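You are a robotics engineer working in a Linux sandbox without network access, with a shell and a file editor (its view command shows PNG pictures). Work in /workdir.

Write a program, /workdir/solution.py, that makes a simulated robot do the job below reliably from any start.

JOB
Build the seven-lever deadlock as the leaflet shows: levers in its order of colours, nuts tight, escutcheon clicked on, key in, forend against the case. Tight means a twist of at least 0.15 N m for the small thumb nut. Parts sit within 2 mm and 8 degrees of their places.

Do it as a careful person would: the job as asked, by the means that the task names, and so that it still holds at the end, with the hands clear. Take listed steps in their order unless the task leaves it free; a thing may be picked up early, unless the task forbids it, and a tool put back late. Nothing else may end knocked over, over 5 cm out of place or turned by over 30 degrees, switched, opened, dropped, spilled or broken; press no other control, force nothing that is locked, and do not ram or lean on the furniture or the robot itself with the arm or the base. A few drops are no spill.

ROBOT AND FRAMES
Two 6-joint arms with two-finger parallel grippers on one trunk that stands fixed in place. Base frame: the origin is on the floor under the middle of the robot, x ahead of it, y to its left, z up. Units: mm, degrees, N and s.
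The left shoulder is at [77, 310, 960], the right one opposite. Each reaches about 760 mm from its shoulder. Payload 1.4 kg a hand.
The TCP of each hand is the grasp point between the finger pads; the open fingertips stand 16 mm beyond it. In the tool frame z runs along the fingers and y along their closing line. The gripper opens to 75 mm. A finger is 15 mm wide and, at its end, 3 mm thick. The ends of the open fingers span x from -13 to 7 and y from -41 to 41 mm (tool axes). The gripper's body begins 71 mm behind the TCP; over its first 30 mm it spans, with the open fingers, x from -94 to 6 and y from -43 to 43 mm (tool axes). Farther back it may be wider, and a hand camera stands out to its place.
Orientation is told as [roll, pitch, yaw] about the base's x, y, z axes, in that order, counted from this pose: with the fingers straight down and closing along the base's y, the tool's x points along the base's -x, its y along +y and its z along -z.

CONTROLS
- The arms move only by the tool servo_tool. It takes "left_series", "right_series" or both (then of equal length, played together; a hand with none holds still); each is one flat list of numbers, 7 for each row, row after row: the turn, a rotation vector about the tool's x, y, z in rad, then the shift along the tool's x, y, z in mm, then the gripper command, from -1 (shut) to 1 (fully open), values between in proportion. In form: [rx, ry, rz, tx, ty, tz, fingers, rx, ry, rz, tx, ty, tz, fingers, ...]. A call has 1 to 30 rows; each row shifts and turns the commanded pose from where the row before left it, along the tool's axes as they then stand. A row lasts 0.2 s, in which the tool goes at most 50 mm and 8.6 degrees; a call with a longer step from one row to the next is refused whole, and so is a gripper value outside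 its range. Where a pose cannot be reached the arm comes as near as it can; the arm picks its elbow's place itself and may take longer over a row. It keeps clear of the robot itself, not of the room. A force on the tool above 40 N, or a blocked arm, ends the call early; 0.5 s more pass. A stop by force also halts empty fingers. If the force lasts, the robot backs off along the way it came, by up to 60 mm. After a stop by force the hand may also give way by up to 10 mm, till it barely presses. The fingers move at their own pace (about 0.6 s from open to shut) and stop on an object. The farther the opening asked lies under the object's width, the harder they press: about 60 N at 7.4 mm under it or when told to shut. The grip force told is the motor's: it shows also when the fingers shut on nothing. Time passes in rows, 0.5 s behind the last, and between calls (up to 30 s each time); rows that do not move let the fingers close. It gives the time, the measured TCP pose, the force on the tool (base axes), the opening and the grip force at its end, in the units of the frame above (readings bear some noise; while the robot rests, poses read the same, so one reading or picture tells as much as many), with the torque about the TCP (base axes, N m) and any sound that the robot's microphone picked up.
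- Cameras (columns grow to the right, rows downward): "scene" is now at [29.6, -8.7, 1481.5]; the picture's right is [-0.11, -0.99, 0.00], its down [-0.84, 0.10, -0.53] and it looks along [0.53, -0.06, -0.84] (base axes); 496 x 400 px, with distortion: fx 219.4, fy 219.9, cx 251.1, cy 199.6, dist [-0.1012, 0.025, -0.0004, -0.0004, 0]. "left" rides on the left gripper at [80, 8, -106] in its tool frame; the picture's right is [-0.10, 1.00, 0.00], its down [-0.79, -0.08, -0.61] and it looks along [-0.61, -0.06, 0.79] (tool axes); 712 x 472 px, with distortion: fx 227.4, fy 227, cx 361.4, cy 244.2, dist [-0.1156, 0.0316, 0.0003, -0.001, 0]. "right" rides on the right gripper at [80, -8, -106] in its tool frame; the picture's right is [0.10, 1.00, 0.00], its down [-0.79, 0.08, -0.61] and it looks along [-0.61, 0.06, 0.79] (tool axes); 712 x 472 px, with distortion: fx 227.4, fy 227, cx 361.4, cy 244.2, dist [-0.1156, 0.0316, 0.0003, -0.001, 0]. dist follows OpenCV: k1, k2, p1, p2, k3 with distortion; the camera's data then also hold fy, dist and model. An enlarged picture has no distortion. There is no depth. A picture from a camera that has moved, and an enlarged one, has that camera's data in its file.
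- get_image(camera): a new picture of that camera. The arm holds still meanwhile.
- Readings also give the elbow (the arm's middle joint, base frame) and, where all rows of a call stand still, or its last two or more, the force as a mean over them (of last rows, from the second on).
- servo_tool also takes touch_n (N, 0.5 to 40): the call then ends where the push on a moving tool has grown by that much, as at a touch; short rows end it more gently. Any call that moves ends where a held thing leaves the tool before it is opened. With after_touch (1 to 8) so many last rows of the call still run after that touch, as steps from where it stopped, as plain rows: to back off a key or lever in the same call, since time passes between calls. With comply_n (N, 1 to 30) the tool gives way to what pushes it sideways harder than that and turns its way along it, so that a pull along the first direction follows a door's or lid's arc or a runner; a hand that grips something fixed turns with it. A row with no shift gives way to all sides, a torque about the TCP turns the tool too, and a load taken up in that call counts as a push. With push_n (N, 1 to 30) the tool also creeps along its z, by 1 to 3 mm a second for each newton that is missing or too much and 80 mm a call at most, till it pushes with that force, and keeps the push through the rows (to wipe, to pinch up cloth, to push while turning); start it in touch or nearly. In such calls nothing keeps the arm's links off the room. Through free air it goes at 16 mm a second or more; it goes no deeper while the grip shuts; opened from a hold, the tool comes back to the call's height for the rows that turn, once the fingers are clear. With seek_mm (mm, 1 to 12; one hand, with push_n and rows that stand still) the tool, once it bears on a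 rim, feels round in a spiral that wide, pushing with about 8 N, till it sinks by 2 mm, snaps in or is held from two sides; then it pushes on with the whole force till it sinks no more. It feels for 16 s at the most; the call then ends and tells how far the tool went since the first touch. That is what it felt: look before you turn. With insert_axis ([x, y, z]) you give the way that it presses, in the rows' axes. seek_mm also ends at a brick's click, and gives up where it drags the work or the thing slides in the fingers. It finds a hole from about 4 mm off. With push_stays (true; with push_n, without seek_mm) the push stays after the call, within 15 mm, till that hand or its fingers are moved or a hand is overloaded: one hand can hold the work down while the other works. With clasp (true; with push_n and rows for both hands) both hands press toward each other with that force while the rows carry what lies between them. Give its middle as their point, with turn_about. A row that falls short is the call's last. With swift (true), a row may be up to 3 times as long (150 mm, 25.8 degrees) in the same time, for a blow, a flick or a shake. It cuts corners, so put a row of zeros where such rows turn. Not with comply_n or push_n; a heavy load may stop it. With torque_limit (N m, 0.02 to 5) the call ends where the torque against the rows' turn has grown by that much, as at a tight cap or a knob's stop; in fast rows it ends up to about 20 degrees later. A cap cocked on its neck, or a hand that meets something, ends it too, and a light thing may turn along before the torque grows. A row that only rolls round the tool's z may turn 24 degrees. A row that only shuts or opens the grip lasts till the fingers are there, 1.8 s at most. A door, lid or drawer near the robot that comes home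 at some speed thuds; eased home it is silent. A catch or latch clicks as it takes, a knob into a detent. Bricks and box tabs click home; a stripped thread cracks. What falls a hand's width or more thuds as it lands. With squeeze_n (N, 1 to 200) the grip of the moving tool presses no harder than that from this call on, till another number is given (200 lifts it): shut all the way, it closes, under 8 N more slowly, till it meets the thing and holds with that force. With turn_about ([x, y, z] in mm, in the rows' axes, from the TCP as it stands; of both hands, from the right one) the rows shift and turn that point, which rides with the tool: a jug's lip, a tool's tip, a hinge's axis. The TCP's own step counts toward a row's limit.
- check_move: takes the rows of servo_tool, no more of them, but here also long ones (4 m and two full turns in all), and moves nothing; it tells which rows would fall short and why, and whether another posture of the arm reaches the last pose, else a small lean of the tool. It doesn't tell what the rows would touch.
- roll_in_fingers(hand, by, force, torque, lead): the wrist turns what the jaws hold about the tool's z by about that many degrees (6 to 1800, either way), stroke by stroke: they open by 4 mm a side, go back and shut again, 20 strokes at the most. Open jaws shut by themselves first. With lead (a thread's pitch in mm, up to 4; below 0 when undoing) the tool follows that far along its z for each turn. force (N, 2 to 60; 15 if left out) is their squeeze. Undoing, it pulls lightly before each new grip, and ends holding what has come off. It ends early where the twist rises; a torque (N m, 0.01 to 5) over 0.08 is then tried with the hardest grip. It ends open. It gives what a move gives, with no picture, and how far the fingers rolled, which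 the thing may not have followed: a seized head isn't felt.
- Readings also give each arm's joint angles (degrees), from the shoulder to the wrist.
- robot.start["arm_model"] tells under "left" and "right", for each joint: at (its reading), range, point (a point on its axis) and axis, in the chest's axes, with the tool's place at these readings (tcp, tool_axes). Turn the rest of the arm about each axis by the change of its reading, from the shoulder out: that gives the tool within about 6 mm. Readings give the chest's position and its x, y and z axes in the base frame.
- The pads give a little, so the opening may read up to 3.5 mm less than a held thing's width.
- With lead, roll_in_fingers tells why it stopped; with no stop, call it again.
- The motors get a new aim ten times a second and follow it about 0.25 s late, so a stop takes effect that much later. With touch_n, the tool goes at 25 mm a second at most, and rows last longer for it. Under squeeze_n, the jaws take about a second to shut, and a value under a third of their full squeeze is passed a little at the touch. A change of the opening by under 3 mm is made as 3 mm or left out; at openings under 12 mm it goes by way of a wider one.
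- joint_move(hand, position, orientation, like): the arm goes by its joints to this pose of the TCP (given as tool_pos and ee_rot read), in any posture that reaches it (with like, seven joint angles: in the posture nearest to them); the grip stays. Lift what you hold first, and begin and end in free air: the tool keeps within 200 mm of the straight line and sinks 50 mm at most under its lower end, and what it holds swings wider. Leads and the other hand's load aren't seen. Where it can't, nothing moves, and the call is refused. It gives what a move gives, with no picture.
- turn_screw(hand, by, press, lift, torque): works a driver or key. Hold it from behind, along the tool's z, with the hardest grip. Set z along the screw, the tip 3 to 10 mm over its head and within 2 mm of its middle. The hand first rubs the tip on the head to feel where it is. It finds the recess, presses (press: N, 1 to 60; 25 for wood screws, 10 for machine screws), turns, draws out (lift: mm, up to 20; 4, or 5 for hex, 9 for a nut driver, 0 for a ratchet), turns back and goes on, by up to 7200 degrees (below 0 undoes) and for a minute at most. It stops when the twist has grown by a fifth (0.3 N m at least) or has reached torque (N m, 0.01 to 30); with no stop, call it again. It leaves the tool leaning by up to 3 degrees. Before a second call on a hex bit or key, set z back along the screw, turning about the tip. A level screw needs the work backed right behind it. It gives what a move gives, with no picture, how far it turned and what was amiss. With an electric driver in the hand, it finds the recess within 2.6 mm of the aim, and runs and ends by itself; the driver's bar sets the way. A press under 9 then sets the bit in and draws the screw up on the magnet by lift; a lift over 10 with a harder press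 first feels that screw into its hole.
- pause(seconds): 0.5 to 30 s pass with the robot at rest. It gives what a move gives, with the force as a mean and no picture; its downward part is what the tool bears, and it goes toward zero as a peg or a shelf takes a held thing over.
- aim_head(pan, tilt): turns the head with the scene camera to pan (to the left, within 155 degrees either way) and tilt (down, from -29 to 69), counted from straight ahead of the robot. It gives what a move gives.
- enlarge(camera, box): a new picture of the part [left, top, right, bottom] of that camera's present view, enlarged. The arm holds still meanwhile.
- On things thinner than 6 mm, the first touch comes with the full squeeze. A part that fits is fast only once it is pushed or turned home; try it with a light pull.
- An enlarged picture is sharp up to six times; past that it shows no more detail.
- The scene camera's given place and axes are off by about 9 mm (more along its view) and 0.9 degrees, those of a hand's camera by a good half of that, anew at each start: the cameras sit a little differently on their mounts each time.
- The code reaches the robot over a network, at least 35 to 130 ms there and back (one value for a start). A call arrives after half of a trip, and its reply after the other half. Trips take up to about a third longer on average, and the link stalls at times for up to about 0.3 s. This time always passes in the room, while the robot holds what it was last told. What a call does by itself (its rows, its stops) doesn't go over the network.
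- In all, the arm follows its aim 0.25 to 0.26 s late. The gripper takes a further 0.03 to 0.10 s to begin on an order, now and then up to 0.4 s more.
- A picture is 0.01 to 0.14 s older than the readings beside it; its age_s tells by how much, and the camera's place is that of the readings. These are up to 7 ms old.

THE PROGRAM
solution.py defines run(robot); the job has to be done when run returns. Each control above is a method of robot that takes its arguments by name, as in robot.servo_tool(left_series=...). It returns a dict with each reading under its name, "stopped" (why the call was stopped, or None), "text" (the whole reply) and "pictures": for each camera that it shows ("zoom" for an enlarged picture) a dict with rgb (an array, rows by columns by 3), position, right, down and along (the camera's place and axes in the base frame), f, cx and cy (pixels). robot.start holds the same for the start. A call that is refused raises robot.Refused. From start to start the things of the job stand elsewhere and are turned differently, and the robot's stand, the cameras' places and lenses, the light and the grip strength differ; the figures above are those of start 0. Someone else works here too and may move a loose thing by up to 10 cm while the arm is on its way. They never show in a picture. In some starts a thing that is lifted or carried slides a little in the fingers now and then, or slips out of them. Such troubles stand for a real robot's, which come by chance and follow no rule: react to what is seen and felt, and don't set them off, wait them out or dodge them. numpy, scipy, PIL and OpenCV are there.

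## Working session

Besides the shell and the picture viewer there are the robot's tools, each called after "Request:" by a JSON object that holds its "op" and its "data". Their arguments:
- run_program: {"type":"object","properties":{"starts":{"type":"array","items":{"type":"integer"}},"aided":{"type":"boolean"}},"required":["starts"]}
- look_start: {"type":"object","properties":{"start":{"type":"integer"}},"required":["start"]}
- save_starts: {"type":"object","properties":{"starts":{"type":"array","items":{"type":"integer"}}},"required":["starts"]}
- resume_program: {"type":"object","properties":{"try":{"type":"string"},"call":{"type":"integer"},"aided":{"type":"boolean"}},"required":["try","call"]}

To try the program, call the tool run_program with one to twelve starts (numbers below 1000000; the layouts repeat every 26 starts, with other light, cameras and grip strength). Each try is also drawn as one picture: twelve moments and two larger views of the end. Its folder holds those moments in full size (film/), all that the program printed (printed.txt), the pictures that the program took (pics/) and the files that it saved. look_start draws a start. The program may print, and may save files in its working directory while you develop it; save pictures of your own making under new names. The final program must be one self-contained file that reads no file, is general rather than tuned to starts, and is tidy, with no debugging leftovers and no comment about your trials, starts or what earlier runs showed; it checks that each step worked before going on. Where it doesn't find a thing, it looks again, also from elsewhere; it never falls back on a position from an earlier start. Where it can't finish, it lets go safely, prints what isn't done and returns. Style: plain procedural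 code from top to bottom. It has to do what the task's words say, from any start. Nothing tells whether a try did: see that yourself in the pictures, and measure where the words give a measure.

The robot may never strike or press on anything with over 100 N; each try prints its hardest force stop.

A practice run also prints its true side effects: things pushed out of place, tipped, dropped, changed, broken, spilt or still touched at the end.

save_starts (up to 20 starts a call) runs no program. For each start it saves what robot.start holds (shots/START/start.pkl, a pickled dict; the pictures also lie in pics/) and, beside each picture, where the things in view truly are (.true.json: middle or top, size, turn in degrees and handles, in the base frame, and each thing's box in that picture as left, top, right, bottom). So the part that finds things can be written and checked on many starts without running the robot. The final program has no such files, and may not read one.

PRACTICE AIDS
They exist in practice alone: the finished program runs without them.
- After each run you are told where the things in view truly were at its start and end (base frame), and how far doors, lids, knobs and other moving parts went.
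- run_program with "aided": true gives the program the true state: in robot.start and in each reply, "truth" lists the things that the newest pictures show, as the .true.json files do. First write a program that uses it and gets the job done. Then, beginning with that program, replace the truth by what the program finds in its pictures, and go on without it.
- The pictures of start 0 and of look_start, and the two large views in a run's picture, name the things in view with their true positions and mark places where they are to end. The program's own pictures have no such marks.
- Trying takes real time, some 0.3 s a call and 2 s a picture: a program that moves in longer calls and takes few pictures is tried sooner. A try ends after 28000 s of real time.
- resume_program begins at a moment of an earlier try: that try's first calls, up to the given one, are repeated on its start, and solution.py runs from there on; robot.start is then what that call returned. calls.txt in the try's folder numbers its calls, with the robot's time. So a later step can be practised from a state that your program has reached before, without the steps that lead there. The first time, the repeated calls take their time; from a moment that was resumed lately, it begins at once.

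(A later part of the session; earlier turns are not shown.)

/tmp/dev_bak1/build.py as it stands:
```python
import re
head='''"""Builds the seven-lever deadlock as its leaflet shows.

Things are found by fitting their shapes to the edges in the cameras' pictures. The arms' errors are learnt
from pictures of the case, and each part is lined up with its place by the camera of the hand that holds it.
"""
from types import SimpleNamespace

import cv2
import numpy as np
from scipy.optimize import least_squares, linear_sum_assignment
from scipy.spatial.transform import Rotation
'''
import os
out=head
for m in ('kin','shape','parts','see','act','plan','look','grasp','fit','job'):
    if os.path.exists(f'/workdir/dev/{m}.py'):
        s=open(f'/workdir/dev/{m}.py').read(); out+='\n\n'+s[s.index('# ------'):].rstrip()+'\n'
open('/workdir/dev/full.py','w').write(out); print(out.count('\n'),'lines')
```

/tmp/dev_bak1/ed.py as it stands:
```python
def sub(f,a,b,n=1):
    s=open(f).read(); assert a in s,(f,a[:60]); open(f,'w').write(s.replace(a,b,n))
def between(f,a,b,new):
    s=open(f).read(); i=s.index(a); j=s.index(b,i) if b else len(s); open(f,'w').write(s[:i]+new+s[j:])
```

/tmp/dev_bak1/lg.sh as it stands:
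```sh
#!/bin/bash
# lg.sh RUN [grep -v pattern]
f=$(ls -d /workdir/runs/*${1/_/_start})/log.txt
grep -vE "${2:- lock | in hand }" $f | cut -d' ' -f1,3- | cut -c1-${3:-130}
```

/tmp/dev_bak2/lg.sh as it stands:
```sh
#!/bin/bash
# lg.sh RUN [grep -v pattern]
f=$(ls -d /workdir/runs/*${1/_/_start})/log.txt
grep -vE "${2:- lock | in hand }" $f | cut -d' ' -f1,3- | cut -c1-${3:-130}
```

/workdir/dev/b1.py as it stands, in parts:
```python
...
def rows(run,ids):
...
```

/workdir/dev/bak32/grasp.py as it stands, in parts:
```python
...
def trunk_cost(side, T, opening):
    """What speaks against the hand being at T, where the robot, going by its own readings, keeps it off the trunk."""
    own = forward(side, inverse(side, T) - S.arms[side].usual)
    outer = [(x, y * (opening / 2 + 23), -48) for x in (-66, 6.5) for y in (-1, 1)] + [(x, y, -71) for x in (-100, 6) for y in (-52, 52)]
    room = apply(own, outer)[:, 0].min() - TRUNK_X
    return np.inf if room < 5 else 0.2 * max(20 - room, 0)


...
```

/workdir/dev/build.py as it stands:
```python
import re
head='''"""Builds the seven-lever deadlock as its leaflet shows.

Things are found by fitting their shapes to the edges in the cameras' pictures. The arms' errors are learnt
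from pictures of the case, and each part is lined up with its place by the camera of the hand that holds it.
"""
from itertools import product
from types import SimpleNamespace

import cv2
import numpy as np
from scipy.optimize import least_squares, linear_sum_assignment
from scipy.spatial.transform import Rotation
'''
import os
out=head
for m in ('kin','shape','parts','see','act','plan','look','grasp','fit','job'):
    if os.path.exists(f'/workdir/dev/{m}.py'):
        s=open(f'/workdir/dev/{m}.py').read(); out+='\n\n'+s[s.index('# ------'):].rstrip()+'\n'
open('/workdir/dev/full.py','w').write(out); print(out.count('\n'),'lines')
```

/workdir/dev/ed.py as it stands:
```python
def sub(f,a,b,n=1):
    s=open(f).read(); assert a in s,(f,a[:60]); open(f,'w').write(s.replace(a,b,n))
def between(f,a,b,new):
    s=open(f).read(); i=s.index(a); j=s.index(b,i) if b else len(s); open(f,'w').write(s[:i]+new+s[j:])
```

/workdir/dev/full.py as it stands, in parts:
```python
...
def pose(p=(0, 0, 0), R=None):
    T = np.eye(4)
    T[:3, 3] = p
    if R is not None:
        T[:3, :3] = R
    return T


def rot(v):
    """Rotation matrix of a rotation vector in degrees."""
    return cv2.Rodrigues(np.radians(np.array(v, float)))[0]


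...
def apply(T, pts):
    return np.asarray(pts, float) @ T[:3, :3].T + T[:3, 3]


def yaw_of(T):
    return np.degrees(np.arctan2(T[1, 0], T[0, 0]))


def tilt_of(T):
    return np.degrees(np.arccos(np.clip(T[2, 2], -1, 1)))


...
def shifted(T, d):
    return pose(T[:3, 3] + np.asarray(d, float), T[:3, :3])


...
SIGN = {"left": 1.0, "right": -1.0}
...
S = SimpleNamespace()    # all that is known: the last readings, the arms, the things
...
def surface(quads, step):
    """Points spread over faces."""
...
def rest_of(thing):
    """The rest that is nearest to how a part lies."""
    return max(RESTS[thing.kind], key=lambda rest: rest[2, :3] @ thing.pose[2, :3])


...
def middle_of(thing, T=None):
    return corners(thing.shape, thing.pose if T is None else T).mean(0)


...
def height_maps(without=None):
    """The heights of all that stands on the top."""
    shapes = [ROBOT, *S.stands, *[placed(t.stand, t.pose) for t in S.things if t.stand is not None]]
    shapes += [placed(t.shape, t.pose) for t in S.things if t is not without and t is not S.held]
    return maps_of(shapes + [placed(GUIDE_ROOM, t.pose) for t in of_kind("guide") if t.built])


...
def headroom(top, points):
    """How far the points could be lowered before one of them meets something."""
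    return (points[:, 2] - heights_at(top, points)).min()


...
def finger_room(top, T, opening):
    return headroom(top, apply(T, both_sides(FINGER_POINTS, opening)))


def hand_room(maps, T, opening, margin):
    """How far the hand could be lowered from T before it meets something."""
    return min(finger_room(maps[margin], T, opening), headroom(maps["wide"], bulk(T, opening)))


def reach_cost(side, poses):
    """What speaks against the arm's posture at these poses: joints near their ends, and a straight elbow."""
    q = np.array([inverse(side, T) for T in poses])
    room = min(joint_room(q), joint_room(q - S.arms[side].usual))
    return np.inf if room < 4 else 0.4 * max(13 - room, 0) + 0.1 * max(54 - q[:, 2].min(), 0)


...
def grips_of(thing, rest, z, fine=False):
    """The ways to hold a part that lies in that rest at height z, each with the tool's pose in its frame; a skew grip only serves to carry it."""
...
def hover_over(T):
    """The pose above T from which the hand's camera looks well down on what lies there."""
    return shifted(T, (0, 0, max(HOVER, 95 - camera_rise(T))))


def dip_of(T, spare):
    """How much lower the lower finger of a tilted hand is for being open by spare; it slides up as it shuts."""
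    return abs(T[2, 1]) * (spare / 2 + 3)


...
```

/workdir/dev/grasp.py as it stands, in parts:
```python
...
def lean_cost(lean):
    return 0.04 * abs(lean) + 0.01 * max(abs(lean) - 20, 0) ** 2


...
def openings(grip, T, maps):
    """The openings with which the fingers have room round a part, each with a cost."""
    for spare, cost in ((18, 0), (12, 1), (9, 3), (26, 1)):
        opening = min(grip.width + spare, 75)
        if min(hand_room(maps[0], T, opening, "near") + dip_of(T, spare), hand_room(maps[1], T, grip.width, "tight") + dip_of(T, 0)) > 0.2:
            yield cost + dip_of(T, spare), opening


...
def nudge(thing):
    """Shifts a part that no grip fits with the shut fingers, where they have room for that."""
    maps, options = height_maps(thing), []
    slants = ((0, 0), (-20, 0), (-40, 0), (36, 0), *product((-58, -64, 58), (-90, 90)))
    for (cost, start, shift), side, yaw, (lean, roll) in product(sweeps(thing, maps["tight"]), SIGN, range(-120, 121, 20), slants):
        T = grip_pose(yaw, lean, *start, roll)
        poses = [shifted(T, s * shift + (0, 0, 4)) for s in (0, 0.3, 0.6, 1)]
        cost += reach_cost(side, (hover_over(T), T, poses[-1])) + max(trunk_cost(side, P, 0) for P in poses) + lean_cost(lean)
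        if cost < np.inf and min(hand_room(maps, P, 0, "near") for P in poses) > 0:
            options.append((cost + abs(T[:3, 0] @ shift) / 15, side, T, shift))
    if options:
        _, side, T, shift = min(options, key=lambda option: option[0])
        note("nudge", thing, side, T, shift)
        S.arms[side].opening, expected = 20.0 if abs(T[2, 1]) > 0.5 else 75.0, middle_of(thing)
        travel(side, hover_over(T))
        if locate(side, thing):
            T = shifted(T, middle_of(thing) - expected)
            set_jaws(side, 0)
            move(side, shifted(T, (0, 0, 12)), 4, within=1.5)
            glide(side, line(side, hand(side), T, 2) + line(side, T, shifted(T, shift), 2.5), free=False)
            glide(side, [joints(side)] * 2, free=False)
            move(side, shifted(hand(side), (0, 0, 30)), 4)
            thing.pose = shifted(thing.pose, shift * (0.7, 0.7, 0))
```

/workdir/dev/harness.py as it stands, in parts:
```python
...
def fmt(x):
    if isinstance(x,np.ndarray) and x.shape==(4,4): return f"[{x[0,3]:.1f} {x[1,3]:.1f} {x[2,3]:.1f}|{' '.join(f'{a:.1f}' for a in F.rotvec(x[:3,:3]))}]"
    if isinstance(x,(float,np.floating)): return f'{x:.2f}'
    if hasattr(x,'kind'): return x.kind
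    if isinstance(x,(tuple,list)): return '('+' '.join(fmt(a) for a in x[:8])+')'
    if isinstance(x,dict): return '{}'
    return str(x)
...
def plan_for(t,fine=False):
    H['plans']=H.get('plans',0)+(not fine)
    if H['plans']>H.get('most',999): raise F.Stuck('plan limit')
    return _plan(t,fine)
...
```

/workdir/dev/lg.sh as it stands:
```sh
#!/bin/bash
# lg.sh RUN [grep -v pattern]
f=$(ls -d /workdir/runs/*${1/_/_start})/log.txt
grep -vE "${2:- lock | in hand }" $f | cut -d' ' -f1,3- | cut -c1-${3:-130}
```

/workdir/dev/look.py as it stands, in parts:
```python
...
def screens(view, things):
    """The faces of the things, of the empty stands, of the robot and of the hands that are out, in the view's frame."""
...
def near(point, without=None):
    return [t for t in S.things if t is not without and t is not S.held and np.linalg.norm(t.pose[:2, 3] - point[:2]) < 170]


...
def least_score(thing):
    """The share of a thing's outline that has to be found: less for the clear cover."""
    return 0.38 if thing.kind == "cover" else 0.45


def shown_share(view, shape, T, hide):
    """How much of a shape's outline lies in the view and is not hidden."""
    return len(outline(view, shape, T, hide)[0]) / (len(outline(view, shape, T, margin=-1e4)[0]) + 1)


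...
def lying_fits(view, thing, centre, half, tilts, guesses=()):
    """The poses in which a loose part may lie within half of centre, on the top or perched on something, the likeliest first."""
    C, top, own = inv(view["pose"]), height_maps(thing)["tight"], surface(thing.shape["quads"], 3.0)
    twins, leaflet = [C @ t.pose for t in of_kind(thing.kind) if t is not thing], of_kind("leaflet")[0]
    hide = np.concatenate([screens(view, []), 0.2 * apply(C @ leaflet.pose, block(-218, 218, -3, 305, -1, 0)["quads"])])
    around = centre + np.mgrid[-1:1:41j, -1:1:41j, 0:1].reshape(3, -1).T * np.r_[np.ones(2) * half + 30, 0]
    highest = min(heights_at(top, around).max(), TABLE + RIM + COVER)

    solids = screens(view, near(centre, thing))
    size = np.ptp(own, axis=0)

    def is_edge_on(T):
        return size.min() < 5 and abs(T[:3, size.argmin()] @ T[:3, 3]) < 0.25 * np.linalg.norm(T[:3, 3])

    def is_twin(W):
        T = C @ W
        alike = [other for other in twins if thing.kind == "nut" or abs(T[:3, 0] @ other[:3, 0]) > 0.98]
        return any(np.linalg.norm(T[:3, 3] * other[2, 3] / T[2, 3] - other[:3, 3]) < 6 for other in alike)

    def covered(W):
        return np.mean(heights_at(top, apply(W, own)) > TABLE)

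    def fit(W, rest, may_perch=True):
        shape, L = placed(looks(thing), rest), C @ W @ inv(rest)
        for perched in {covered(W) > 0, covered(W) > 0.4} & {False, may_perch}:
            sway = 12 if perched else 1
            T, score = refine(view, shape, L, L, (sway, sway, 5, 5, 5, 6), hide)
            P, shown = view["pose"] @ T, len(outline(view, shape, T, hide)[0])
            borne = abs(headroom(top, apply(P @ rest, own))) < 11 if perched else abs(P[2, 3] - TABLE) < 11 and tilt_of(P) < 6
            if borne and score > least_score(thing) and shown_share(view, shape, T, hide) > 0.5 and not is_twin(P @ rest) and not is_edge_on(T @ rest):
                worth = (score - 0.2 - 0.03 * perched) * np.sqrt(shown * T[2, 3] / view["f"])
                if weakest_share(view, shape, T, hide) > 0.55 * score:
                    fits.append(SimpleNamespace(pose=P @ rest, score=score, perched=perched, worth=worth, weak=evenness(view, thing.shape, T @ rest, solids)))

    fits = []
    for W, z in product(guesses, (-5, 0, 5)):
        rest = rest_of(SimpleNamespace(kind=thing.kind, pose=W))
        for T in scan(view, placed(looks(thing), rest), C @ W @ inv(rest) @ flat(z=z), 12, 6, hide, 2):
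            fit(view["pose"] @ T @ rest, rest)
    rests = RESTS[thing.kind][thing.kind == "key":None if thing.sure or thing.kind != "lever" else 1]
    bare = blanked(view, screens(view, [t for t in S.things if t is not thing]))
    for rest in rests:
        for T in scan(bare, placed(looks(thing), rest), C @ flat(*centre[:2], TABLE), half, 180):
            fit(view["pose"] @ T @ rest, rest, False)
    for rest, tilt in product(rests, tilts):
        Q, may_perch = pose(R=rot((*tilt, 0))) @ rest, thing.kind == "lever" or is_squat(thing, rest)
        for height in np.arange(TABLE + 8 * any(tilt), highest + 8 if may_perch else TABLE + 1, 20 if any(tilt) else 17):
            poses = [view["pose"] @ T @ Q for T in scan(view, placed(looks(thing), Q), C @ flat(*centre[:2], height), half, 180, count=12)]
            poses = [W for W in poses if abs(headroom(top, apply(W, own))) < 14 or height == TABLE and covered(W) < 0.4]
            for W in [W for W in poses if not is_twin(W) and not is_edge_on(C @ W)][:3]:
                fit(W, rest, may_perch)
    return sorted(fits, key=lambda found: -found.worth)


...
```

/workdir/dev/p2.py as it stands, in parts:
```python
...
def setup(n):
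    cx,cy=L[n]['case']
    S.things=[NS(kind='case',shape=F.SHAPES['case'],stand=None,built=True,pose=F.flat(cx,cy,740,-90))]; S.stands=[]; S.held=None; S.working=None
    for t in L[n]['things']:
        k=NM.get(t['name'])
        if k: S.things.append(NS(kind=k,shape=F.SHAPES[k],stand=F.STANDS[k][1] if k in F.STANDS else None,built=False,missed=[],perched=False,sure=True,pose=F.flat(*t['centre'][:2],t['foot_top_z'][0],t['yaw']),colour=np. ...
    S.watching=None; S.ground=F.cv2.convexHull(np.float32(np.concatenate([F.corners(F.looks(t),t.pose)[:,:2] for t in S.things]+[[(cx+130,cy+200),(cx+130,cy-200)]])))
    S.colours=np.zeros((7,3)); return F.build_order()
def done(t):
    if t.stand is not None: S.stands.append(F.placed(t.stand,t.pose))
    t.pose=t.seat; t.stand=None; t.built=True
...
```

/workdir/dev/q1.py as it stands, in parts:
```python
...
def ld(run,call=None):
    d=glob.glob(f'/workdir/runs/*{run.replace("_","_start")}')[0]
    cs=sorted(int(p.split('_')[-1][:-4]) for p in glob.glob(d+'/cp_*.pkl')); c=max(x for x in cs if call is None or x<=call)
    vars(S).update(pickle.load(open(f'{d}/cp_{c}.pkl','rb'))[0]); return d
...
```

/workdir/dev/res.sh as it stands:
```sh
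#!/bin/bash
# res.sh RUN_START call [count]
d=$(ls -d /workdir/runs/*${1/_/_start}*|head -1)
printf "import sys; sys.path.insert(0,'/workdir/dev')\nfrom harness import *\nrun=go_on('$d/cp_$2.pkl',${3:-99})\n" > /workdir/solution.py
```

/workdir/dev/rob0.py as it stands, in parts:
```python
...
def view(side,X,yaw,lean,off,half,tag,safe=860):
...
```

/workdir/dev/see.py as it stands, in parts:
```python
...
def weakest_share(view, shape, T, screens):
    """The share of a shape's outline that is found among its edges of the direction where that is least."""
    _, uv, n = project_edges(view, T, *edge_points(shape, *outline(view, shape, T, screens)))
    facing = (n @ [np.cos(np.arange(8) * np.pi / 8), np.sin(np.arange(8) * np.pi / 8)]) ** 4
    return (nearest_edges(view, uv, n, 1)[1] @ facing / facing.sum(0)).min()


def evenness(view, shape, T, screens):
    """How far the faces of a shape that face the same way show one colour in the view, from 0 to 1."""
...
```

```bash
cd /workdir/dev; cat > e.py <<'E'
from ed import *
between('look.py','''    solids = screens(view, near(centre, thing))''','''    def covered(W):''','''    def misleads(W):
        """Whether the pose is that of another part of the kind, or shows a lever edge on, like any straight edge."""
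        T = C @ W
        alike = [other for other in twins if thing.kind == "nut" or abs(T[:3, 0] @ other[:3, 0]) > 0.98]
        edge_on = thing.kind == "lever" and abs(T[:3, 2] @ T[:3, 3]) < 0.25 * np.linalg.norm(T[:3, 3])
        return edge_on or any(np.linalg.norm(T[:3, 3] * other[2, 3] / T[2, 3] - other[:3, 3]) < 6 for other in alike)

''')
between('look.py','''            if borne and score > least_score(thing)''','''    fits = []
    for W, z in''','''            if borne and score > least_score(thing) and shown_share(view, shape, T, hide) > 0.5 and not misleads(P @ rest):
                even = 1 if thing.kind == "cover" else evenness(view, shape, T, screens(view, near(P[:3, 3], thing)))
                worth = (score - 0.2 - 0.03 * perched) * np.sqrt(even * shown * T[2, 3] / view["f"])
                if even > 0.4 and weakest_share(view, shape, T, hide) > 0.55 * score:
                    fits.append(SimpleNamespace(pose=P @ rest, score=score, perched=perched, worth=worth))

''')
sub('look.py','''if not is_twin(W) and not is_edge_on(C @ W)][:3]''','''if not misleads(W)][:3]''')
E
python3 e.py; python3 build.py; cat > p8.py <<'E'
from f1 import *
from harness import fmt
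F.note=lambda *a: None
ld('52_64',173); t=[t for t in S.order if t.built][-1]; t.built=False; S.watching=S.held=None; t.perched=True; t.missed=[]
for p,r in (((472,62,785),(93,-94,-48)),((473.5,64,789.6),(91,-93.8,-51.3)),((472.4,63.3,789),(97,-98.4,-44))):
    t.pose=pose(p,rot(r)); rest=rest_of(t); print(fmt(t.pose),fmt(rest),tilt_of(t.pose),fmt(headroom(height_maps(t)['tight'],apply(t.pose,surface(t.shape['quads'],2)))))
    t0=time.time(); pl=plan_for(t); print(pl and (pl.side,fmt(t.pose@pl.grip.pose),pl.opening,fmt(pl.spot)),time.time()-t0)
    maps=(height_maps(),height_maps(t)); rows=[]
    for g in grips_of(t,rest,760):
        T=t.pose@g.pose
        rows.append((min(finger_room(maps[0]['near'],T,g.width+9)+dip_of(T,9),finger_room(maps[1]['tight'],T,g.width)+dip_of(T,0)),fmt(g.pose),fmt(T),fmt(finger_room(maps[1]['near'],T,g.width+9)),[fmt(reach_cost(s,(T,hover_over(T)))) for s in SIGN]))
    for r in sorted(rows,key=lambda r:-r[0])[:6]: print('  ',r)
E
cd /tmp/w; python3 /workdir/dev/p8.py
```

```text
2397 lines
[472.0 62.0 785.0|93.0 -94.0 -48.0] [-0.0 1.3 12.0|90.0 0.0 0.0] 124.5451090354577 -4.82
('left', '[458.3 65.4 802.5|104.3 94.3 12.3]', 20.62, '[359.8 30.3 748.1|20.7 7.5 0.0]') 4.261029005050659
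   (np.float64(-6.4867761920036315), '[25.0 22.2 1.3|89.0 -15.7 -15.7]', '[458.4 37.4 803.2|-106.5 94.6 -14.6]', '-3.20', ['inf', '0.00'])
   (np.float64(-6.563002974531869), '[25.8 21.7 1.3|-20.5 -116.4 116.4]', '[458.7 36.6 802.7|106.4 119.7 53.6]', '-9.70', ['0.00', 'inf'])
   (np.float64(-6.5930261039004705), '[19.0 22.2 1.3|-20.5 116.4 -116.4]', '[458.3 43.4 803.0|104.3 94.3 12.3]', '-3.65', ['0.00', 'inf'])
   (np.float64(-6.611932653467434), '[27.4 21.5 1.3|86.9 -27.4 -27.4]', '[458.8 35.0 802.6|-103.5 84.3 -0.5]', '-3.66', ['inf', '0.00'])
   (np.float64(-6.6217950902923945), '[21.6 21.5 1.3|90.0 -0.0 0.0]', '[458.8 40.8 802.5|-108.5 107.5 -34.8]', '-3.67', ['inf', '0.00'])
   (np.float64(-6.643385082412706), '[28.8 20.6 1.3|84.9 -35.2 -35.2]', '[459.3 33.6 801.9|-100.8 77.2 8.3]', '-3.70', ['inf', '0.00'])
[473.5 64.0 789.6|91.0 -93.8 -51.3] [-0.0 1.3 12.0|90.0 0.0 0.0] 122.28232253194781 -4.50
('right', '[460.4 61.4 807.7|-105.4 97.5 -12.4]', 20.62, '[359.9 59.3 746.6|12.3 33.7 176.4]') 4.4613330364227295
   (np.float64(-6.51046040276768), '[25.0 22.2 1.3|89.0 -15.7 -15.7]', '[459.9 39.4 807.9|-105.4 97.5 -12.4]', '1.08', ['inf', '0.00'])
   (np.float64(-6.5403863929805395), '[19.0 22.2 1.3|-20.5 116.4 -116.4]', '[460.0 45.5 807.8|107.3 94.5 10.5]', '1.05', ['0.00', 'inf'])
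   (np.float64(-6.548489368219097), '[21.6 21.5 1.3|90.0 -0.0 0.0]', '[460.3 42.9 807.2|-107.9 110.6 -32.4]', '1.05', ['inf', '0.00'])
   (np.float64(-6.555738673184723), '[22.4 21.5 1.3|0.0 127.3 -127.3]', '[460.3 42.1 807.2|110.0 107.4 30.7]', '1.04', ['0.00', 'inf'])
   (np.float64(-6.606805534926624), '[25.8 21.7 1.3|-20.5 -116.4 116.4]', '[460.1 38.7 807.4|110.2 119.1 52.8]', '-3.71', ['0.00', 'inf'])
   (np.float64(-6.61686850983759), '[27.6 21.4 1.3|-31.3 -109.2 109.2]', '[460.3 36.8 807.1|108.9 125.4 66.9]', '-10.22', ['1.54', 'inf'])
[472.4 63.3 789.0|97.0 -98.4 -44.0] [-0.0 1.3 12.0|90.0 0.0 0.0] 130.6731899616633 -5.31
('left', '[457.4 63.3 804.5|103.2 103.4 37.2]', 20.62, '[359.9 30.5 744.9|23.9 3.1 14.8]') 4.2881622314453125
   (np.float64(-6.192418861469976), '[25.0 22.2 1.3|89.0 -15.7 -15.7]', '[456.8 38.7 805.5|-103.5 90.7 -19.9]', '-0.78', ['inf', '0.00'])
   (np.float64(-6.28267960031147), '[19.0 22.2 1.3|-20.5 116.4 -116.4]', '[456.8 44.7 805.4|102.2 89.9 17.7]', '-0.87', ['0.00', 'inf'])
   (np.float64(-6.291179099483346), '[25.8 21.7 1.3|-20.5 -116.4 116.4]', '[457.1 37.9 805.1|101.5 115.9 58.1]', '-6.38', ['0.00', 'inf'])
   (np.float64(-6.307119243800146), '[21.6 21.5 1.3|90.0 -0.0 0.0]', '[457.3 42.1 804.9|-104.2 103.9 -39.7]', '-0.90', ['inf', '0.00'])
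   (np.float64(-6.328984105000162), '[22.4 21.5 1.3|0.0 127.3 -127.3]', '[457.3 41.3 804.9|103.2 103.4 37.2]', '-0.92', ['0.00', 'inf'])
   (np.float64(-6.332745524275113), '[27.4 21.5 1.3|86.9 -27.4 -27.4]', '[457.3 36.3 805.0|-101.5 80.2 -6.0]', '-0.92', ['inf', '0.00'])
```

```bash
cd /workdir/dev; cat > e.py <<'E'
from ed import *
sub('grasp.py','''        opening = min(grip.width + spare, 75)
        if min(hand_room(maps[0], T, opening, "near") + dip_of(T, spare), hand_room(maps[1], T, grip.width, "tight") + dip_of(T, 0)) > 0.2:''','''        opening, around = min(grip.width + spare, 75), maps[int(abs(T[2, 1]) > 0.3)]
        if min(hand_room(around, T, opening, "near") + dip_of(T, spare), hand_room(maps[1], T, grip.width, "tight") + dip_of(T, 0)) > 0.2:''')
E
python3 e.py; python3 build.py; cd /tmp/w; python3 /workdir/dev/p8.py | grep -v "^   "; cat /workdir/solution.py
```

```text
2397 lines
[472.0 62.0 785.0|93.0 -94.0 -48.0] [-0.0 1.3 12.0|90.0 0.0 0.0] 124.5451090354577 -4.82
('left', '[458.3 65.4 802.5|104.3 94.3 12.3]', 20.62, '[359.8 30.3 748.1|20.7 7.5 0.0]') 4.581191301345825
[473.5 64.0 789.6|91.0 -93.8 -51.3] [-0.0 1.3 12.0|90.0 0.0 0.0] 122.28232253194781 -4.50
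('right', '[460.4 61.4 807.7|-105.4 97.5 -12.4]', 20.62, '[359.9 59.3 746.6|12.3 33.7 176.4]') 4.584403038024902
[472.4 63.3 789.0|97.0 -98.4 -44.0] [-0.0 1.3 12.0|90.0 0.0 0.0] 130.6731899616633 -5.31
('right', '[456.9 60.7 805.1|-103.5 90.7 -19.9]', 20.62, '[359.9 59.3 746.6|12.3 33.7 176.4]') 4.566548585891724
import sys; sys.path.insert(0,'/workdir/dev')
from x5 import *
run=recheck('/workdir/runs/052_start64/cp_173.pkl')
```

Request:
{"op": "resume_program", "data": {"try": "052_start64", "call": 173, "aided": true}}

```text
start 64: the program ran to its end; ended at 536 s after 65 calls; force stops 0; side effects: none; picture: runs/054_start64/film.png
truly, at the start (base frame, mm): deadlock slide middle [339.0, 10.0, 751.0], turned -9.0 degrees; key guide middle [411.0, -115.0, 751.0], turned 145.0 degrees; deadlock lever middle [338.0, 283.0, 759.0], turned 165.0 degrees; deadlock lever middle [461.0, 329.0, 759.0], turned -172.0 degrees; deadlock lever middle [372.0, 394.0, 759.0], turned 164.0 degrees; deadlock lever middle [484.0, 215.0, 759.0], turned -167.0 degrees; deadlock lever middle [321.0, 228.0, 759.0], turned 160.0 degrees; deadlock lever middle [355.0, 338.0, 759.0], turned 164.0 degrees; deadlock lever middle [472.0, 272.0, 759.0], turned -167.0 degrees; deadlock cover middle [482.0, -126.0, 760.0], turned -94.0 degrees; deadlock forend middle [684.0, -161.0, 763.0], turned -102.0 degrees; small thumb nut middle [359.0, -213.0, 745.0], turned -24.0 degrees; small thumb nut middle [530.0, -231.0, 745.0], turned 37.0 degrees; keyhole escutcheon middle [583.0, -243.0, 746.0], turned 175.0 degrees; long lever rest middle [346.0, 311.0, 749.0], turned -107.0 degrees; latch plate middle [385.0, -611.0, 760.0], turned 3.0 degrees
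truly, at the end (base frame, mm): deadlock slide middle [495.0, 31.0, 776.0], turned -90.0 degrees; key guide middle [470.0, 49.0, 776.0], turned -90.0 degrees; deadlock lever middle [495.0, 54.0, 770.0], turned -90.0 degrees; deadlock lever middle [461.0, 329.0, 759.0], turned -172.0 degrees; deadlock lever middle [495.0, 54.0, 775.0], turned -91.0 degrees; deadlock lever middle [484.0, 215.0, 759.0], turned -167.0 degrees; deadlock lever middle [321.0, 228.0, 759.0], turned 160.0 degrees; deadlock lever middle [495.0, 54.0, 773.0], turned -90.0 degrees; deadlock lever middle [472.0, 272.0, 759.0], turned -167.0 degrees; deadlock cover middle [482.0, -126.0, 760.0], turned -94.0 degrees; deadlock key middle [566.0, -155.0, 781.0], turned -83.0 degrees; deadlock forend middle [684.0, -161.0, 763.0], turned -102.0 degrees; small thumb nut middle [359.0, -213.0, 745.0], turned -24.0 degrees; small thumb nut middle [530.0, -231.0, 745.0], turned 37.0 degrees; keyhole escutcheon middle [583.0, -243.0, 746.0], turned 175.0 degrees; long lever rest middle [346.0, 311.0, 749.0], turned -107.0 degrees
```

```bash
cd /workdir/dev; ./lg.sh 54_64 'lying|bearings|peck|sink| lock ' 150 | head -40; ./res.sh 052_54 438 1
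```

```text
175 v47 seated lever 0.68 0.68 [0.2 -0.7 -1.8|0.2 0.6 -0.2]
180 v48 seated lever 0.48 0.48 [-0.6 0.2 -1.2|-0.4 0.5 -0.8]
184 v49 seated lever 0.56 0.56 [0.4 -0.5 -1.0|0.0 -0.3 -0.3]
189 v51 confirm lever [474.8 63.8 794.6|91.3 -92.4 -55.6] ((0.63 2.97 [472.2 63.1 786.6|91.4 -94.5 -47.1]) (0.55 2.30 [474.4 70.3 792.7|90.1 -92.2 -52
189 v51 found again lever [472.2 63.1 788.6|91.4 -94.5 -47.1] True
189 v51 CHECKPOINT found real 56
189 v51 plan lever right [3.0 22.2 1.3|89.0 -15.7 -15.7] 14.98 inf 20.62 [359.9 59.3 746.6|12.3 33.7 176.4]
192 v52 locate lever (0.75) [2.0 -1.4 -0.8|1.5 0.6 -0.2]
198 v52 at grip [-2.6 -1.3 -1.4|0.4 -0.4 0.1]
199 v52 gripped 1.40 2.62
205 v52 set down lever [-1.8 1.3 1.7|-0.7 0.2 -0.4]
206 v52 let go -6.25 0.56 12
209 v52 plan lever left [-0.0 -3.8 17.0|-122.0 122.0 10.7] 0.40 0.89 75 None
213 v53 locate lever (0.78) [-1.7 -0.9 -0.9|0.2 -0.1 -2.1]
219 v53 at grip [-1.7 0.7 0.7|-0.5 -0.1 -0.3]
220 v53 gripped 61.00 62
222 v54 in hand lever 0.74 [-0.1 1.5 -1.0|-0.8 -0.5 1.0]
224 v55 in hand lever 0.76 [0.1 -0.3 0.2|-0.4 0.1 0.1]
226 v56 in hand lever 0.76 [-0.0 0.2 -0.1|0.5 -0.0 0.0]
228 v57 in hand lever 0.74 [0.1 -0.0 0.1|0.0 0.2 0.0]
230 v58 in hand lever 0.76 [0.0 0.2 -0.1|0.3 -0.0 0.0]
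232 v58 before release 0 (-0.69 0.38)
233 v58 let go -5.02 0.21 3
237 v59 seated lever 0.75 0.75 [0.2 -0.0 0.0|0.5 0.1 -0.5]
```

Request:
{"op": "resume_program", "data": {"try": "052_start54", "call": 438, "aided": true}}

```text
start 54: the program ran to its end; ended at 1053 s after 12 calls; force stops 0; side effects: none; picture: runs/055_start54/film.png
truly, at the start (base frame, mm): deadlock slide middle [236.0, 73.0, 751.0], turned 13.0 degrees; key guide middle [347.0, -235.0, 751.0], turned 137.0 degrees; deadlock lever middle [267.0, 305.0, 759.0], turned -153.0 degrees; deadlock lever middle [421.0, 308.0, 759.0], turned 174.0 degrees; deadlock lever middle [217.0, 410.0, 759.0], turned -153.0 degrees; deadlock lever middle [415.0, 192.0, 759.0], turned 179.0 degrees; deadlock lever middle [292.0, 253.0, 759.0], turned -158.0 degrees; deadlock lever middle [242.0, 357.0, 759.0], turned -154.0 degrees; deadlock lever middle [418.0, 250.0, 759.0], turned 179.0 degrees; deadlock cover middle [373.0, -76.0, 760.0], turned -117.0 degrees; deadlock key middle [521.0, -131.0, 781.0], turned -72.0 degrees; deadlock forend middle [527.0, -318.0, 763.0], turned -80.0 degrees; small thumb nut middle [197.0, -199.0, 745.0], turned 19.0 degrees; small thumb nut middle [438.0, -309.0, 745.0], turned 43.0 degrees; keyhole escutcheon middle [281.0, -250.0, 746.0], turned 85.0 degrees; cover rest middle [373.0, -76.0, 749.0], turned -117.0 degrees
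truly, at the end (base frame, mm): deadlock slide middle [395.0, 31.0, 776.0], turned -90.0 degrees; key guide middle [370.0, 49.0, 776.0], turned -90.0 degrees; deadlock lever middle [395.0, 54.0, 770.0], turned -90.0 degrees; deadlock lever middle [395.0, 54.0, 783.0], turned -91.0 degrees; deadlock lever middle [395.0, 54.0, 775.0], turned -90.0 degrees; deadlock lever middle [395.0, 54.0, 786.0], turned -90.0 degrees; deadlock lever middle [395.0, 54.0, 780.0], turned -90.0 degrees; deadlock lever middle [395.0, 54.0, 773.0], turned -90.0 degrees; deadlock lever middle [395.0, 54.0, 778.0], turned -90.0 degrees; deadlock cover middle [385.0, 45.0, 790.0], turned -90.0 degrees; deadlock key middle [521.0, -131.0, 781.0], turned -72.0 degrees; deadlock forend middle [527.0, -318.0, 763.0], turned -80.0 degrees; small thumb nut middle [197.0, -199.0, 745.0], turned 19.0 degrees; small thumb nut middle [368.0, 84.0, 798.0], turned -12.0 degrees; keyhole escutcheon middle [281.0, -250.0, 746.0], turned 85.0 degrees; latch plate middle [285.0, -611.0, 760.0], turned 3.0 degrees
Stopped: the right arm is stopped on its way. Not done: rest.
```

```bash
cd /workdir/dev; ./lg.sh 55_54 'xxx' 420 | head -20; cat act.py
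```

```text
438 v107 nudge nut right [188.4 -202.5 762.6|49.7 -136.6 16.2] [ 30.3 -17.5   0. ]
441 v107 ! servo_tool None right hand out of reach, approached as far as the arm can: row 30 (row 30: the arm would meet the robot's body; short by 11.0 mm and 0.0 degrees)
444 v107 ! servo_tool None right hand out of reach, approached as far as the arm can: row 14 (row 14: the arm would meet the robot's body; short by 20.0 mm and 1.0 degrees)
447 v107 ! servo_tool None right hand out of reach, approached as far as the arm can: row 12 (row 12: the arm would meet the robot's body; short by 6.0 mm and 0.0 degrees)
from itertools import product
from types import SimpleNamespace
from parts import *
from see import *

# ---------------------------------------------------------------- working the robot
STIFFNESS = np.array([80.0, 80, 80, 10, 10, 10])    # N m for each radian that a joint is off its aim
FRICTION = np.array([0.14, 0.38, 0.32, 0.25, 0.18, 0.26])    # degrees by which a joint trails its aim
MOST_SAG = np.array([20.0, 20, 20, 4, 4, 4])    # mm and degrees by which the hand may be aimed beyond its goal
S = SimpleNamespace()    # all that is known: the last readings, the arms, the things


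class Stuck(Exception):
    """The job cannot go on."""


class Slipped(Exception):
    """The held part has left the fingers."""


def command(control, **args):
    reply = getattr(S.robot, control)(**args)
    S.now.update(reply)
    S.clicks += "click" in reply["text"] or "snap" in reply["text"]
    return reply


def read_joints(side):
    return inverse(side, read_pose(S.now, side))


def joints(side):
    """The arm's true joint angles."""
    return read_joints(side) + S.arms[side].offset


def hand(side):
    return forward(side, joints(side))


def camera(side):
    return hand(side) @ S.arms[side].mount


def aim_for(side, q):
    """The aim at which the arm comes to rest with the true joint angles q."""
    arm = S.arms[side]
    T = forward(side, q - arm.offset)
    return inverse(side, pose(T[:3, 3] + arm.sag[:3], rot(arm.sag[3:]) @ T[:3, :3]))


def learn_sag(side, q, gain):
    """Corrects later aims by how far the arm has come to rest from the joint angles q."""
    arm, A, B = S.arms[side], hand(side), forward(side, q)
    arm.sag = np.clip(arm.sag + gain * np.r_[B[:3, 3] - A[:3, 3], rotvec(B[:3, :3] @ A[:3, :3].T)], -MOST_SAG, MOST_SAG)


def anchor(side):
    """Sets the arm's aim afresh, near where it is."""
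    arm = S.arms[side]
    arm.aim = aim_for(side, joints(side))
    T = forward(side, arm.aim)
    turn = Rotation.from_matrix(T[:3, :3] @ FINGERS_DOWN).as_euler("xyz", degrees=True)
    try:
        command("joint_move", hand=side, position=T[:3, 3].tolist(), orientation=turn.tolist(), like=S.now[side + "_joint angles"])
    except S.robot.Refused:
        arm.aim = read_joints(side)


def steps(side, a, b):
    """Poses from the joint angles a to b, none farther from the last than a row can go."""
    mm, degrees = gap(forward(side, a), forward(side, b))
    if mm < 45 and degrees < 8 and abs(b - a).max() < 12:
        return [forward(side, b)]
    return steps(side, a, (a + b) / 2) + steps(side, (a + b) / 2, b)


def send(side, aims, **options):
    """Plays joint aims as rows; False where the arm was stopped or fell short."""
    arm = S.arms[side]
    rows, q, C = [], arm.aim, forward(side, arm.aim)
    for aim in np.clip(aims, Q_LOW, Q_HIGH):
        for T in steps(side, q, aim):
            D, C = inv(C) @ T, T
            rows.append([*np.radians(rotvec(D[:3, :3])), *D[:3, 3], arm.opening / 37.5 - 1])
        q = aim
    for k in range(0, len(rows), 30):
        reply = command("servo_tool", **{side + "_series": np.ravel(rows[k:k + 30]).tolist()}, **options)
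        gone = S.held is not None and ("left the tool" in reply["text"] or reply[S.working + "_opening"] < 0.4 * S.width)
        if gone or reply["stopped"] or "out of reach" in reply["text"]:
            arm.aim, arm.lost = read_joints(side), True
            if gone:
                raise Slipped
            return False
    arm.aim = q
    return True


def glide(side, goals, free=True, extra=0.0):
    """Leads the arm through true joint angles, aiming ahead of them by the joints' friction and sag, and by extra.

    False where it was stopped, or was held back on a way that should be free.
    """
    arm = S.arms[side]
    q, aims = joints(side), []
    for goal, more in zip(goals, np.broadcast_to(extra, (len(goals), 6))):
        arm.way = np.clip(arm.way + (goal - q) / 0.04, -1, 1)
        aims.append(aim_for(side, goal) + arm.way * FRICTION + more)
        q = goal
    done = send(side, aims)
    if done and free:
        if gap(hand(side), forward(side, q))[0] > 18:
            send(side, [aim_for(side, joints(side))] * 2)
            arm.lost = True
            return False
        learn_sag(side, q, 0.45)
    return done


def eased(n):
    return 0.5 - 0.5 * np.cos(np.pi * np.arange(1, n + 1) / n)


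def line(side, A, B, pace):
    """Joint angles along a straight way, about pace mm a row."""
    mm, degrees = gap(A, B)
    return [inverse(side, blend(A, B, s)) for s in eased(int(max(mm / pace, degrees / 4)) + 2)]


def settle(side, T):
    """Brings the hand to T from close by, with a fading shake that frees the joints from their friction."""
    arm, goal = S.arms[side], inverse(side, T)
    shake = [FRICTION * (1, 1, -1, 1, 1, 1) * size * (-1) ** k for k, size in enumerate(np.linspace(2.3, 0.7, 8)) for _ in range(2)]
    arm.way = np.zeros(6)
    done = send(side, [aim_for(side, goal) + step for step in (*shake, 0)])
    if done:
        learn_sag(side, goal, 0.7)
    return done


def move(side, T, pace=8.0, within=None):
    """Moves the hand straight to T, and corrects till it is within so many mm."""
    if gap(hand(side), T)[0] > 4 or within is None:
        if not glide(side, line(side, hand(side), T, pace)):
            return False
    for _ in range(3):
        if within is None or gap(hand(side), T)[0] < within:
            break
        if not settle(side, T):
            return False
    return True


def set_jaws(side, opening, squeeze=200.0):
    arm = S.arms[side]
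    arm.opening = float(np.clip(opening, 0, 75))
    send(side, [arm.aim], squeeze_n=squeeze)
    return S.now[side + "_opening"]


def load_angles(side, force, point=None):
    """How far the joints' aims must lie beyond them for the hand to press with that force (N) at that point."""
    T = hand(side)
    moment = np.zeros(3) if point is None else np.cross(point - T[:3, 3], force)
    return np.degrees(jacobian(side, joints(side)).T @ np.r_[force, moment] / 1000 / STIFFNESS)


def lens_pixels(name, P):
    """Where points (camera frame) lie in a camera's plain picture."""
    lens = S.lenses[name]
    xy = np.clip(P[:, :2] / np.maximum(P[:, 2:], 10), -2, 2)
    r2 = (xy ** 2).sum(1, keepdims=True)
    return xy * (1 + lens["dist"][0] * r2 + lens["dist"][1] * r2 ** 2) * lens["f"] + (lens["cx"], lens["cy"])


def enlarge(name, low, high):
    """An enlarged picture that holds the pixels from low to high."""
    size = S.lenses[name]["size"]
    half = size * np.clip(((high - low) / size).max(), 1 / 6, 1) / 2
    mid = np.clip((low + high) / 2, half, size - half)
    return command("enlarge", camera=name, box=[int(v) for v in (*(mid - half), *(mid + half))])["pictures"]["zoom"]


def eye(name):
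    """The true pose of a camera."""
    return S.head if name == "scene" else camera(name)


def look(name, points):
    """An enlarged view round the points (base frame)."""
    uv = lens_pixels(name, apply(inv(eye(name)), points))
    uv = np.clip(uv, 0, S.lenses[name]["size"])
    return {**make_view(enlarge(name, uv.min(0), uv.max(0))), "pose": eye(name), "name": name}


def corners(shape, T, margin=0.0):
    points = np.concatenate([shape["quads"].reshape(-1, 3), shape["ends"].reshape(-1, 3)])
    low, high = points.min(0) - margin, points.max(0) + margin
    return apply(T, [np.where([k & 1, k & 2, k & 4], high, low) for k in range(8)])
```

```bash
cd /workdir/dev; cat > e.py <<'E'
from ed import *
sub('grasp.py','''max(trunk_cost(side, P, 0) for P in poses) + lean_cost(lean)''','''max(trunk_cost(side, P, 30) for P in poses) + lean_cost(lean)''')
sub('grasp.py','''20.0 if abs(T[2, 1]) > 0.5 else 75.0, middle_of(thing)''','''20.0 if abs(T[2, 1]) > 0.5 else 30.0, middle_of(thing)''')
E
python3 e.py; python3 build.py
```

```text
2397 lines
```

Request:
{"op": "resume_program", "data": {"try": "052_start54", "call": 438, "aided": true}}

```text
start 54: the program ran to its end; ended at 1615 s after 189 calls; force stops 0; side effects: none; picture: runs/056_start54/film.png
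truly, at the start (base frame, mm): deadlock slide middle [236.0, 73.0, 751.0], turned 13.0 degrees; key guide middle [347.0, -235.0, 751.0], turned 137.0 degrees; deadlock lever middle [267.0, 305.0, 759.0], turned -153.0 degrees; deadlock lever middle [421.0, 308.0, 759.0], turned 174.0 degrees; deadlock lever middle [217.0, 410.0, 759.0], turned -153.0 degrees; deadlock lever middle [415.0, 192.0, 759.0], turned 179.0 degrees; deadlock lever middle [292.0, 253.0, 759.0], turned -158.0 degrees; deadlock lever middle [242.0, 357.0, 759.0], turned -154.0 degrees; deadlock lever middle [418.0, 250.0, 759.0], turned 179.0 degrees; deadlock cover middle [373.0, -76.0, 760.0], turned -117.0 degrees; deadlock key middle [521.0, -131.0, 781.0], turned -72.0 degrees; deadlock forend middle [527.0, -318.0, 763.0], turned -80.0 degrees; small thumb nut middle [197.0, -199.0, 745.0], turned 19.0 degrees; small thumb nut middle [438.0, -309.0, 745.0], turned 43.0 degrees; keyhole escutcheon middle [281.0, -250.0, 746.0], turned 85.0 degrees; cover rest middle [373.0, -76.0, 749.0], turned -117.0 degrees
truly, at the end (base frame, mm): deadlock slide middle [395.0, 31.0, 776.0], turned -90.0 degrees; key guide middle [370.0, 49.0, 776.0], turned -90.0 degrees; deadlock lever middle [395.0, 54.0, 770.0], turned -90.0 degrees; deadlock lever middle [395.0, 54.0, 783.0], turned -91.0 degrees; deadlock lever middle [395.0, 54.0, 775.0], turned -90.0 degrees; deadlock lever middle [395.0, 54.0, 786.0], turned -90.0 degrees; deadlock lever middle [395.0, 54.0, 780.0], turned -90.0 degrees; deadlock lever middle [395.0, 54.0, 773.0], turned -90.0 degrees; deadlock lever middle [395.0, 54.0, 778.0], turned -90.0 degrees; deadlock cover middle [385.0, 45.0, 790.0], turned -90.0 degrees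; deadlock key middle [521.0, -131.0, 781.0], turned -72.0 degrees; deadlock forend middle [527.0, -318.0, 763.0], turned -80.0 degrees; small thumb nut middle [369.0, 9.0, 798.0], turned -144.0 degrees; small thumb nut middle [368.0, 84.0, 798.0], turned -12.0 degrees; keyhole escutcheon middle [281.0, -250.0, 746.0], turned 85.0 degrees; latch plate middle [285.0, -611.0, 760.0], turned 3.0 degrees
```

```bash
cd /workdir/dev; ./lg.sh 56_54 'lying|bearings|peck|sink| lock |height| nut 0|nip' 220 | head -40
```

```text
438 v107 nudge nut left [188.4 -202.5 762.6|49.7 -136.6 16.2] [ 30.3 -17.5   0. ]
444 v108 locate nut (0.79) [2.6 0.3 2.2|0.0 0.0 0.1]
459 v110 confirm nut [191.8 -210.3 752.2|84.6 36.2 36.2] ((0.71 2.14 [198.2 -208.5 755.7|84.3 36.3 36.5]) (0.71 2.09 [197.1 -210.3 753.7|84.5 35.6 35.8]))
459 v110 found again nut [198.3 -208.6 750.1|84.6 36.4 36.4] False
459 v110 plan nut right [0.0 8.0 13.3|95.5 95.5 -47.6] 1.31 inf 38.50 [300.0 -30.0 740.1|0.2 1.4 165.0]
462 v111 locate nut (0.59) [-5.2 4.8 2.6|-0.2 0.0 -0.8]
462 v111 plan nut right [3.1 8.2 12.0|83.9 114.0 -81.0] 7.40 inf 38.50 [268.6 -84.7 750.1|89.4 11.8 11.8]
464 v112 locate nut (0.59) [-1.4 0.3 3.1|0.0 -0.0 0.7]
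468 v112 at grip [-0.9 0.2 -0.5|-0.0 -0.2 0.1]
469 v112 gripped 20.60 20.50
475 v112 set down nut [0.3 1.1 -1.7|0.1 0.4 0.2]
476 v112 let go -2.53 0.14 8
484 v114 confirm nut [271.4 -87.8 756.2|89.7 11.4 10.5] ((0.76 3.04 [272.6 -85.8 750.7|89.5 8.6 8.6]) (0.76 3.04 [272.6 -85.8 750.7|89.5 8.6 8.6]))
484 v114 found again nut [272.6 -85.9 750.1|89.7 8.6 8.6] False
484 v114 plan nut right [0.0 8.4 12.6|92.1 92.1 -51.1] 0.82 inf 38.50 [299.8 -30.6 740.6|1.1 8.6 164.8]
487 v115 locate nut (0.57) [-1.3 2.7 1.4|-0.1 0.0 0.8]
493 v115 at grip [-0.4 -0.4 0.5|-0.1 -0.1 0.2]
494 v115 gripped 19.70 20.50
501 v115 set down nut [-3.9 -2.4 2.6|0.2 -1.0 -0.5]
502 v115 let go -0.07 0.55 12
505 v115 plan nut right [-0.3 0.3 19.0|169.1 -61.6 0.0] 0.00 0.00 38.50 None
508 v116 locate nut (0.70) [-1.8 -0.1 -0.3|-0.1 -0.3 0.2]
511 v116 at grip [0.3 -0.6 0.5|-0.1 0.1 0.0]
512 v116 gripped 19.80 20.50
521 v120 before release 5.00 (4.47 0.54)
522 v120 let go -5.10 0.20 12
526 v121 CHECKPOINT nut real 213
526 v121 stroke right 25 [363.5 3.0 811.0|173.9 -46.6 0.0]
626 v139 CHECKPOINT nut real 443
```

```bash
cd /workdir/dev; cat p1.py; echo; cat p2.py | head -30; ls ../shots | tr '\n' ' '
```

```text
import sys,importlib
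if sys.argv[1]=='old': sys.modules['full']=importlib.import_module('old')
from p2 import *
for n in map(int,sys.argv[2:]) if len(sys.argv)>2 else range(20):
    o=[]; t0=time.time()
    for t in setup(n):
        p=F.plan_for(t)
        if p is None: o.append(t.kind[:3]+f':NONE{t.pose[:2,3]}')
        else:
            c=p.here+(p.there if p.spot is None else 0); o+=[f"{t.kind[:3]}:{p.side[0]}{c:.0f}"+('S' if p.spot is not None else '')+('T' if p.grip.skew else '')]*bool(c>9 or p.spot is not None); S.working=p.side
        done(t)
    print(n,*o,f'{time.time()-t0:.0f}s',flush=True)

import pickle,sys,time,numpy as np,full as F
from full import S,SimpleNamespace as NS
np.set_printoptions(precision=1,suppress=True,linewidth=200)
S.arms={s:NS(usual=np.zeros(6)) for s in F.SIGN}
L=pickle.load(open('layouts.pkl','rb'))
NM={'deadlock slide':'slide','key guide':'guide','keyhole escutcheon':'escutcheon','deadlock lever':'lever','small thumb nut':'nut','deadlock cover':'cover','deadlock key':'key','deadlock forend':'forend'}
def setup(n):
    cx,cy=L[n]['case']
    S.things=[NS(kind='case',shape=F.SHAPES['case'],stand=None,built=True,pose=F.flat(cx,cy,740,-90))]; S.stands=[]; S.held=None; S.working=None
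    for t in L[n]['things']:
        k=NM.get(t['name'])
        if k: S.things.append(NS(kind=k,shape=F.SHAPES[k],stand=F.STANDS[k][1] if k in F.STANDS else None,built=False,missed=[],perched=False,sure=True,pose=F.flat(*t['centre'][:2],t['foot_top_z'][0],t['yaw']),colour=np.zeros(3)))
    S.watching=None; S.ground=F.cv2.convexHull(np.float32(np.concatenate([F.corners(F.looks(t),t.pose)[:,:2] for t in S.things]+[[(cx+130,cy+200),(cx+130,cy-200)]])))
    S.colours=np.zeros((7,3)); return F.build_order()
def done(t):
    if t.stand is not None: S.stands.append(F.placed(t.stand,t.pose))
    t.pose=t.seat; t.stand=None; t.built=True
if __name__=='__main__':
  for n in range(20):
    O=setup(n)
    for t in O[:-1]: done(t)
    t=O[-1]; maps=(F.height_maps(),F.height_maps(t)); out=[]
    for side in F.SIGN:
      for yaw in (90,-90):
        a=b=c=''
        for lean in range(-80,81,10):
            G=F.pose(R=F.rot((0,0,yaw))@F.FINGERS_DOWN@F.rot((0,lean,0)))@F.flat(-.4,0,-10); G=F.shifted(G,(0,-40,18-F.apply(G,F.TIP_CORNERS)[:,2].min()))
            g=NS(pose=G,width=4); p=F.pick_cost(side,g,t.pose,maps)[0]<np.inf; s=F.seat_cost(side,g,t,maps[1])[0]<np.inf
            rp=F.reach_cost(side,[t.pose@G])<np.inf; rs=F.reach_cost(side,[t.seat@G])<np.inf
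            a+='P' if p else '-' if rp else '.'; b+='S' if s else '-' if rs else '.'
0 1 10 11 12 13 14 15 16 17 18 19 2 3 4 5 6 7 8 9 
```

```bash
cd /workdir/dev; cat > p9.py <<'E'
from p2 import *
F.note=lambda *a:None
dx=float(sys.argv[1]); rng=np.random.default_rng(int(sys.argv[2]))
for n in range(20):
    o=[]; t0=time.time(); O=setup(n); d=np.array([dx,rng.uniform(-12,12),0])
    for a in S.arms.values(): a.usual=rng.normal(0,[.7,1.2,1.2,1.5,1.5,1.5])
    for t in S.things:
        t.pose=F.shifted(t.pose,d)
        if hasattr(t,'seat'): t.seat=F.shifted(t.seat,d)
    if len(sys.argv)>3 and str(n) not in sys.argv[3:]: continue
    for t in O:
        if t.kind!='lever' or t.pose[0,3]<260 or t.pose[0,3]>540:
            p=F.plan_for(t)
            if p is None: o.append(t.kind[:3]+f':NONE{t.pose[:2,3]}{F.yaw_of(t.pose):.0f}')
            else:
                c=p.here+(p.there if p.spot is None else 0); o+=[f"{t.kind[:3]}:{p.side[0]}{c:.0f}"+('S' if p.spot is not None else '')+('T' if p.grip.skew else '')]*bool(c>12 or p.spot is not None); S.working=p.side
        done(t)
    print(n,*o,f'{time.time()-t0:.0f}s',flush=True)
E
(timeout 560 python3 p9.py -14 1 > /tmp/w/a.txt & timeout 560 python3 p9.py 14 2 > /tmp/w/b.txt; wait); paste -sd';' /tmp/w/a.txt; echo; paste -sd';' /tmp/w/b.txt
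```

```text
0 lev:l2S 4s;1 lev:l3S 8s;2 sli:l3S lev:l4S nut:NONE[ 183. -198.]19 13s;3 sli:r1S lev:l4S lev:l17 lev:l4S lev:l4S 19s;4 sli:r0S 3s;5 sli:r0S 4s;6 3s;7 gui:r1S 8s;8 2s;9 esc:r1S 8s;10 sli:r6S 4s;11 lev:l4S lev:l4S lev:l4S lev:l4S 29s;12 2s;13 2s;14 2s;15 3s;16 gui:NONE[ 764. -266.]141 lev:l1S 6s;17 2s;18 3s;19 3s

0 lev:l4S lev:l4S lev:l4S 9s;1 2s;2 lev:l4S 10s;3 lev:l3S lev:l4S 11s;4 sli:l0S 5s;5 sli:r0S 6s;6 lev:l4S 4s;7 3s;8 2s;9 esc:r2S 8s;10 sli:r9S 4s;11 lev:l4S lev:l4S lev:l4S lev:l4S 29s;12 2s;13 key:r14 for:r15 2s;14 2s;15 for:r13 2s;16 gui:NONE[ 792.  -262.9]141 lev:l3S lev:l1S 9s;17 2s;18 lev:l1S lev:l15 4s;19 for:r15 3s
```

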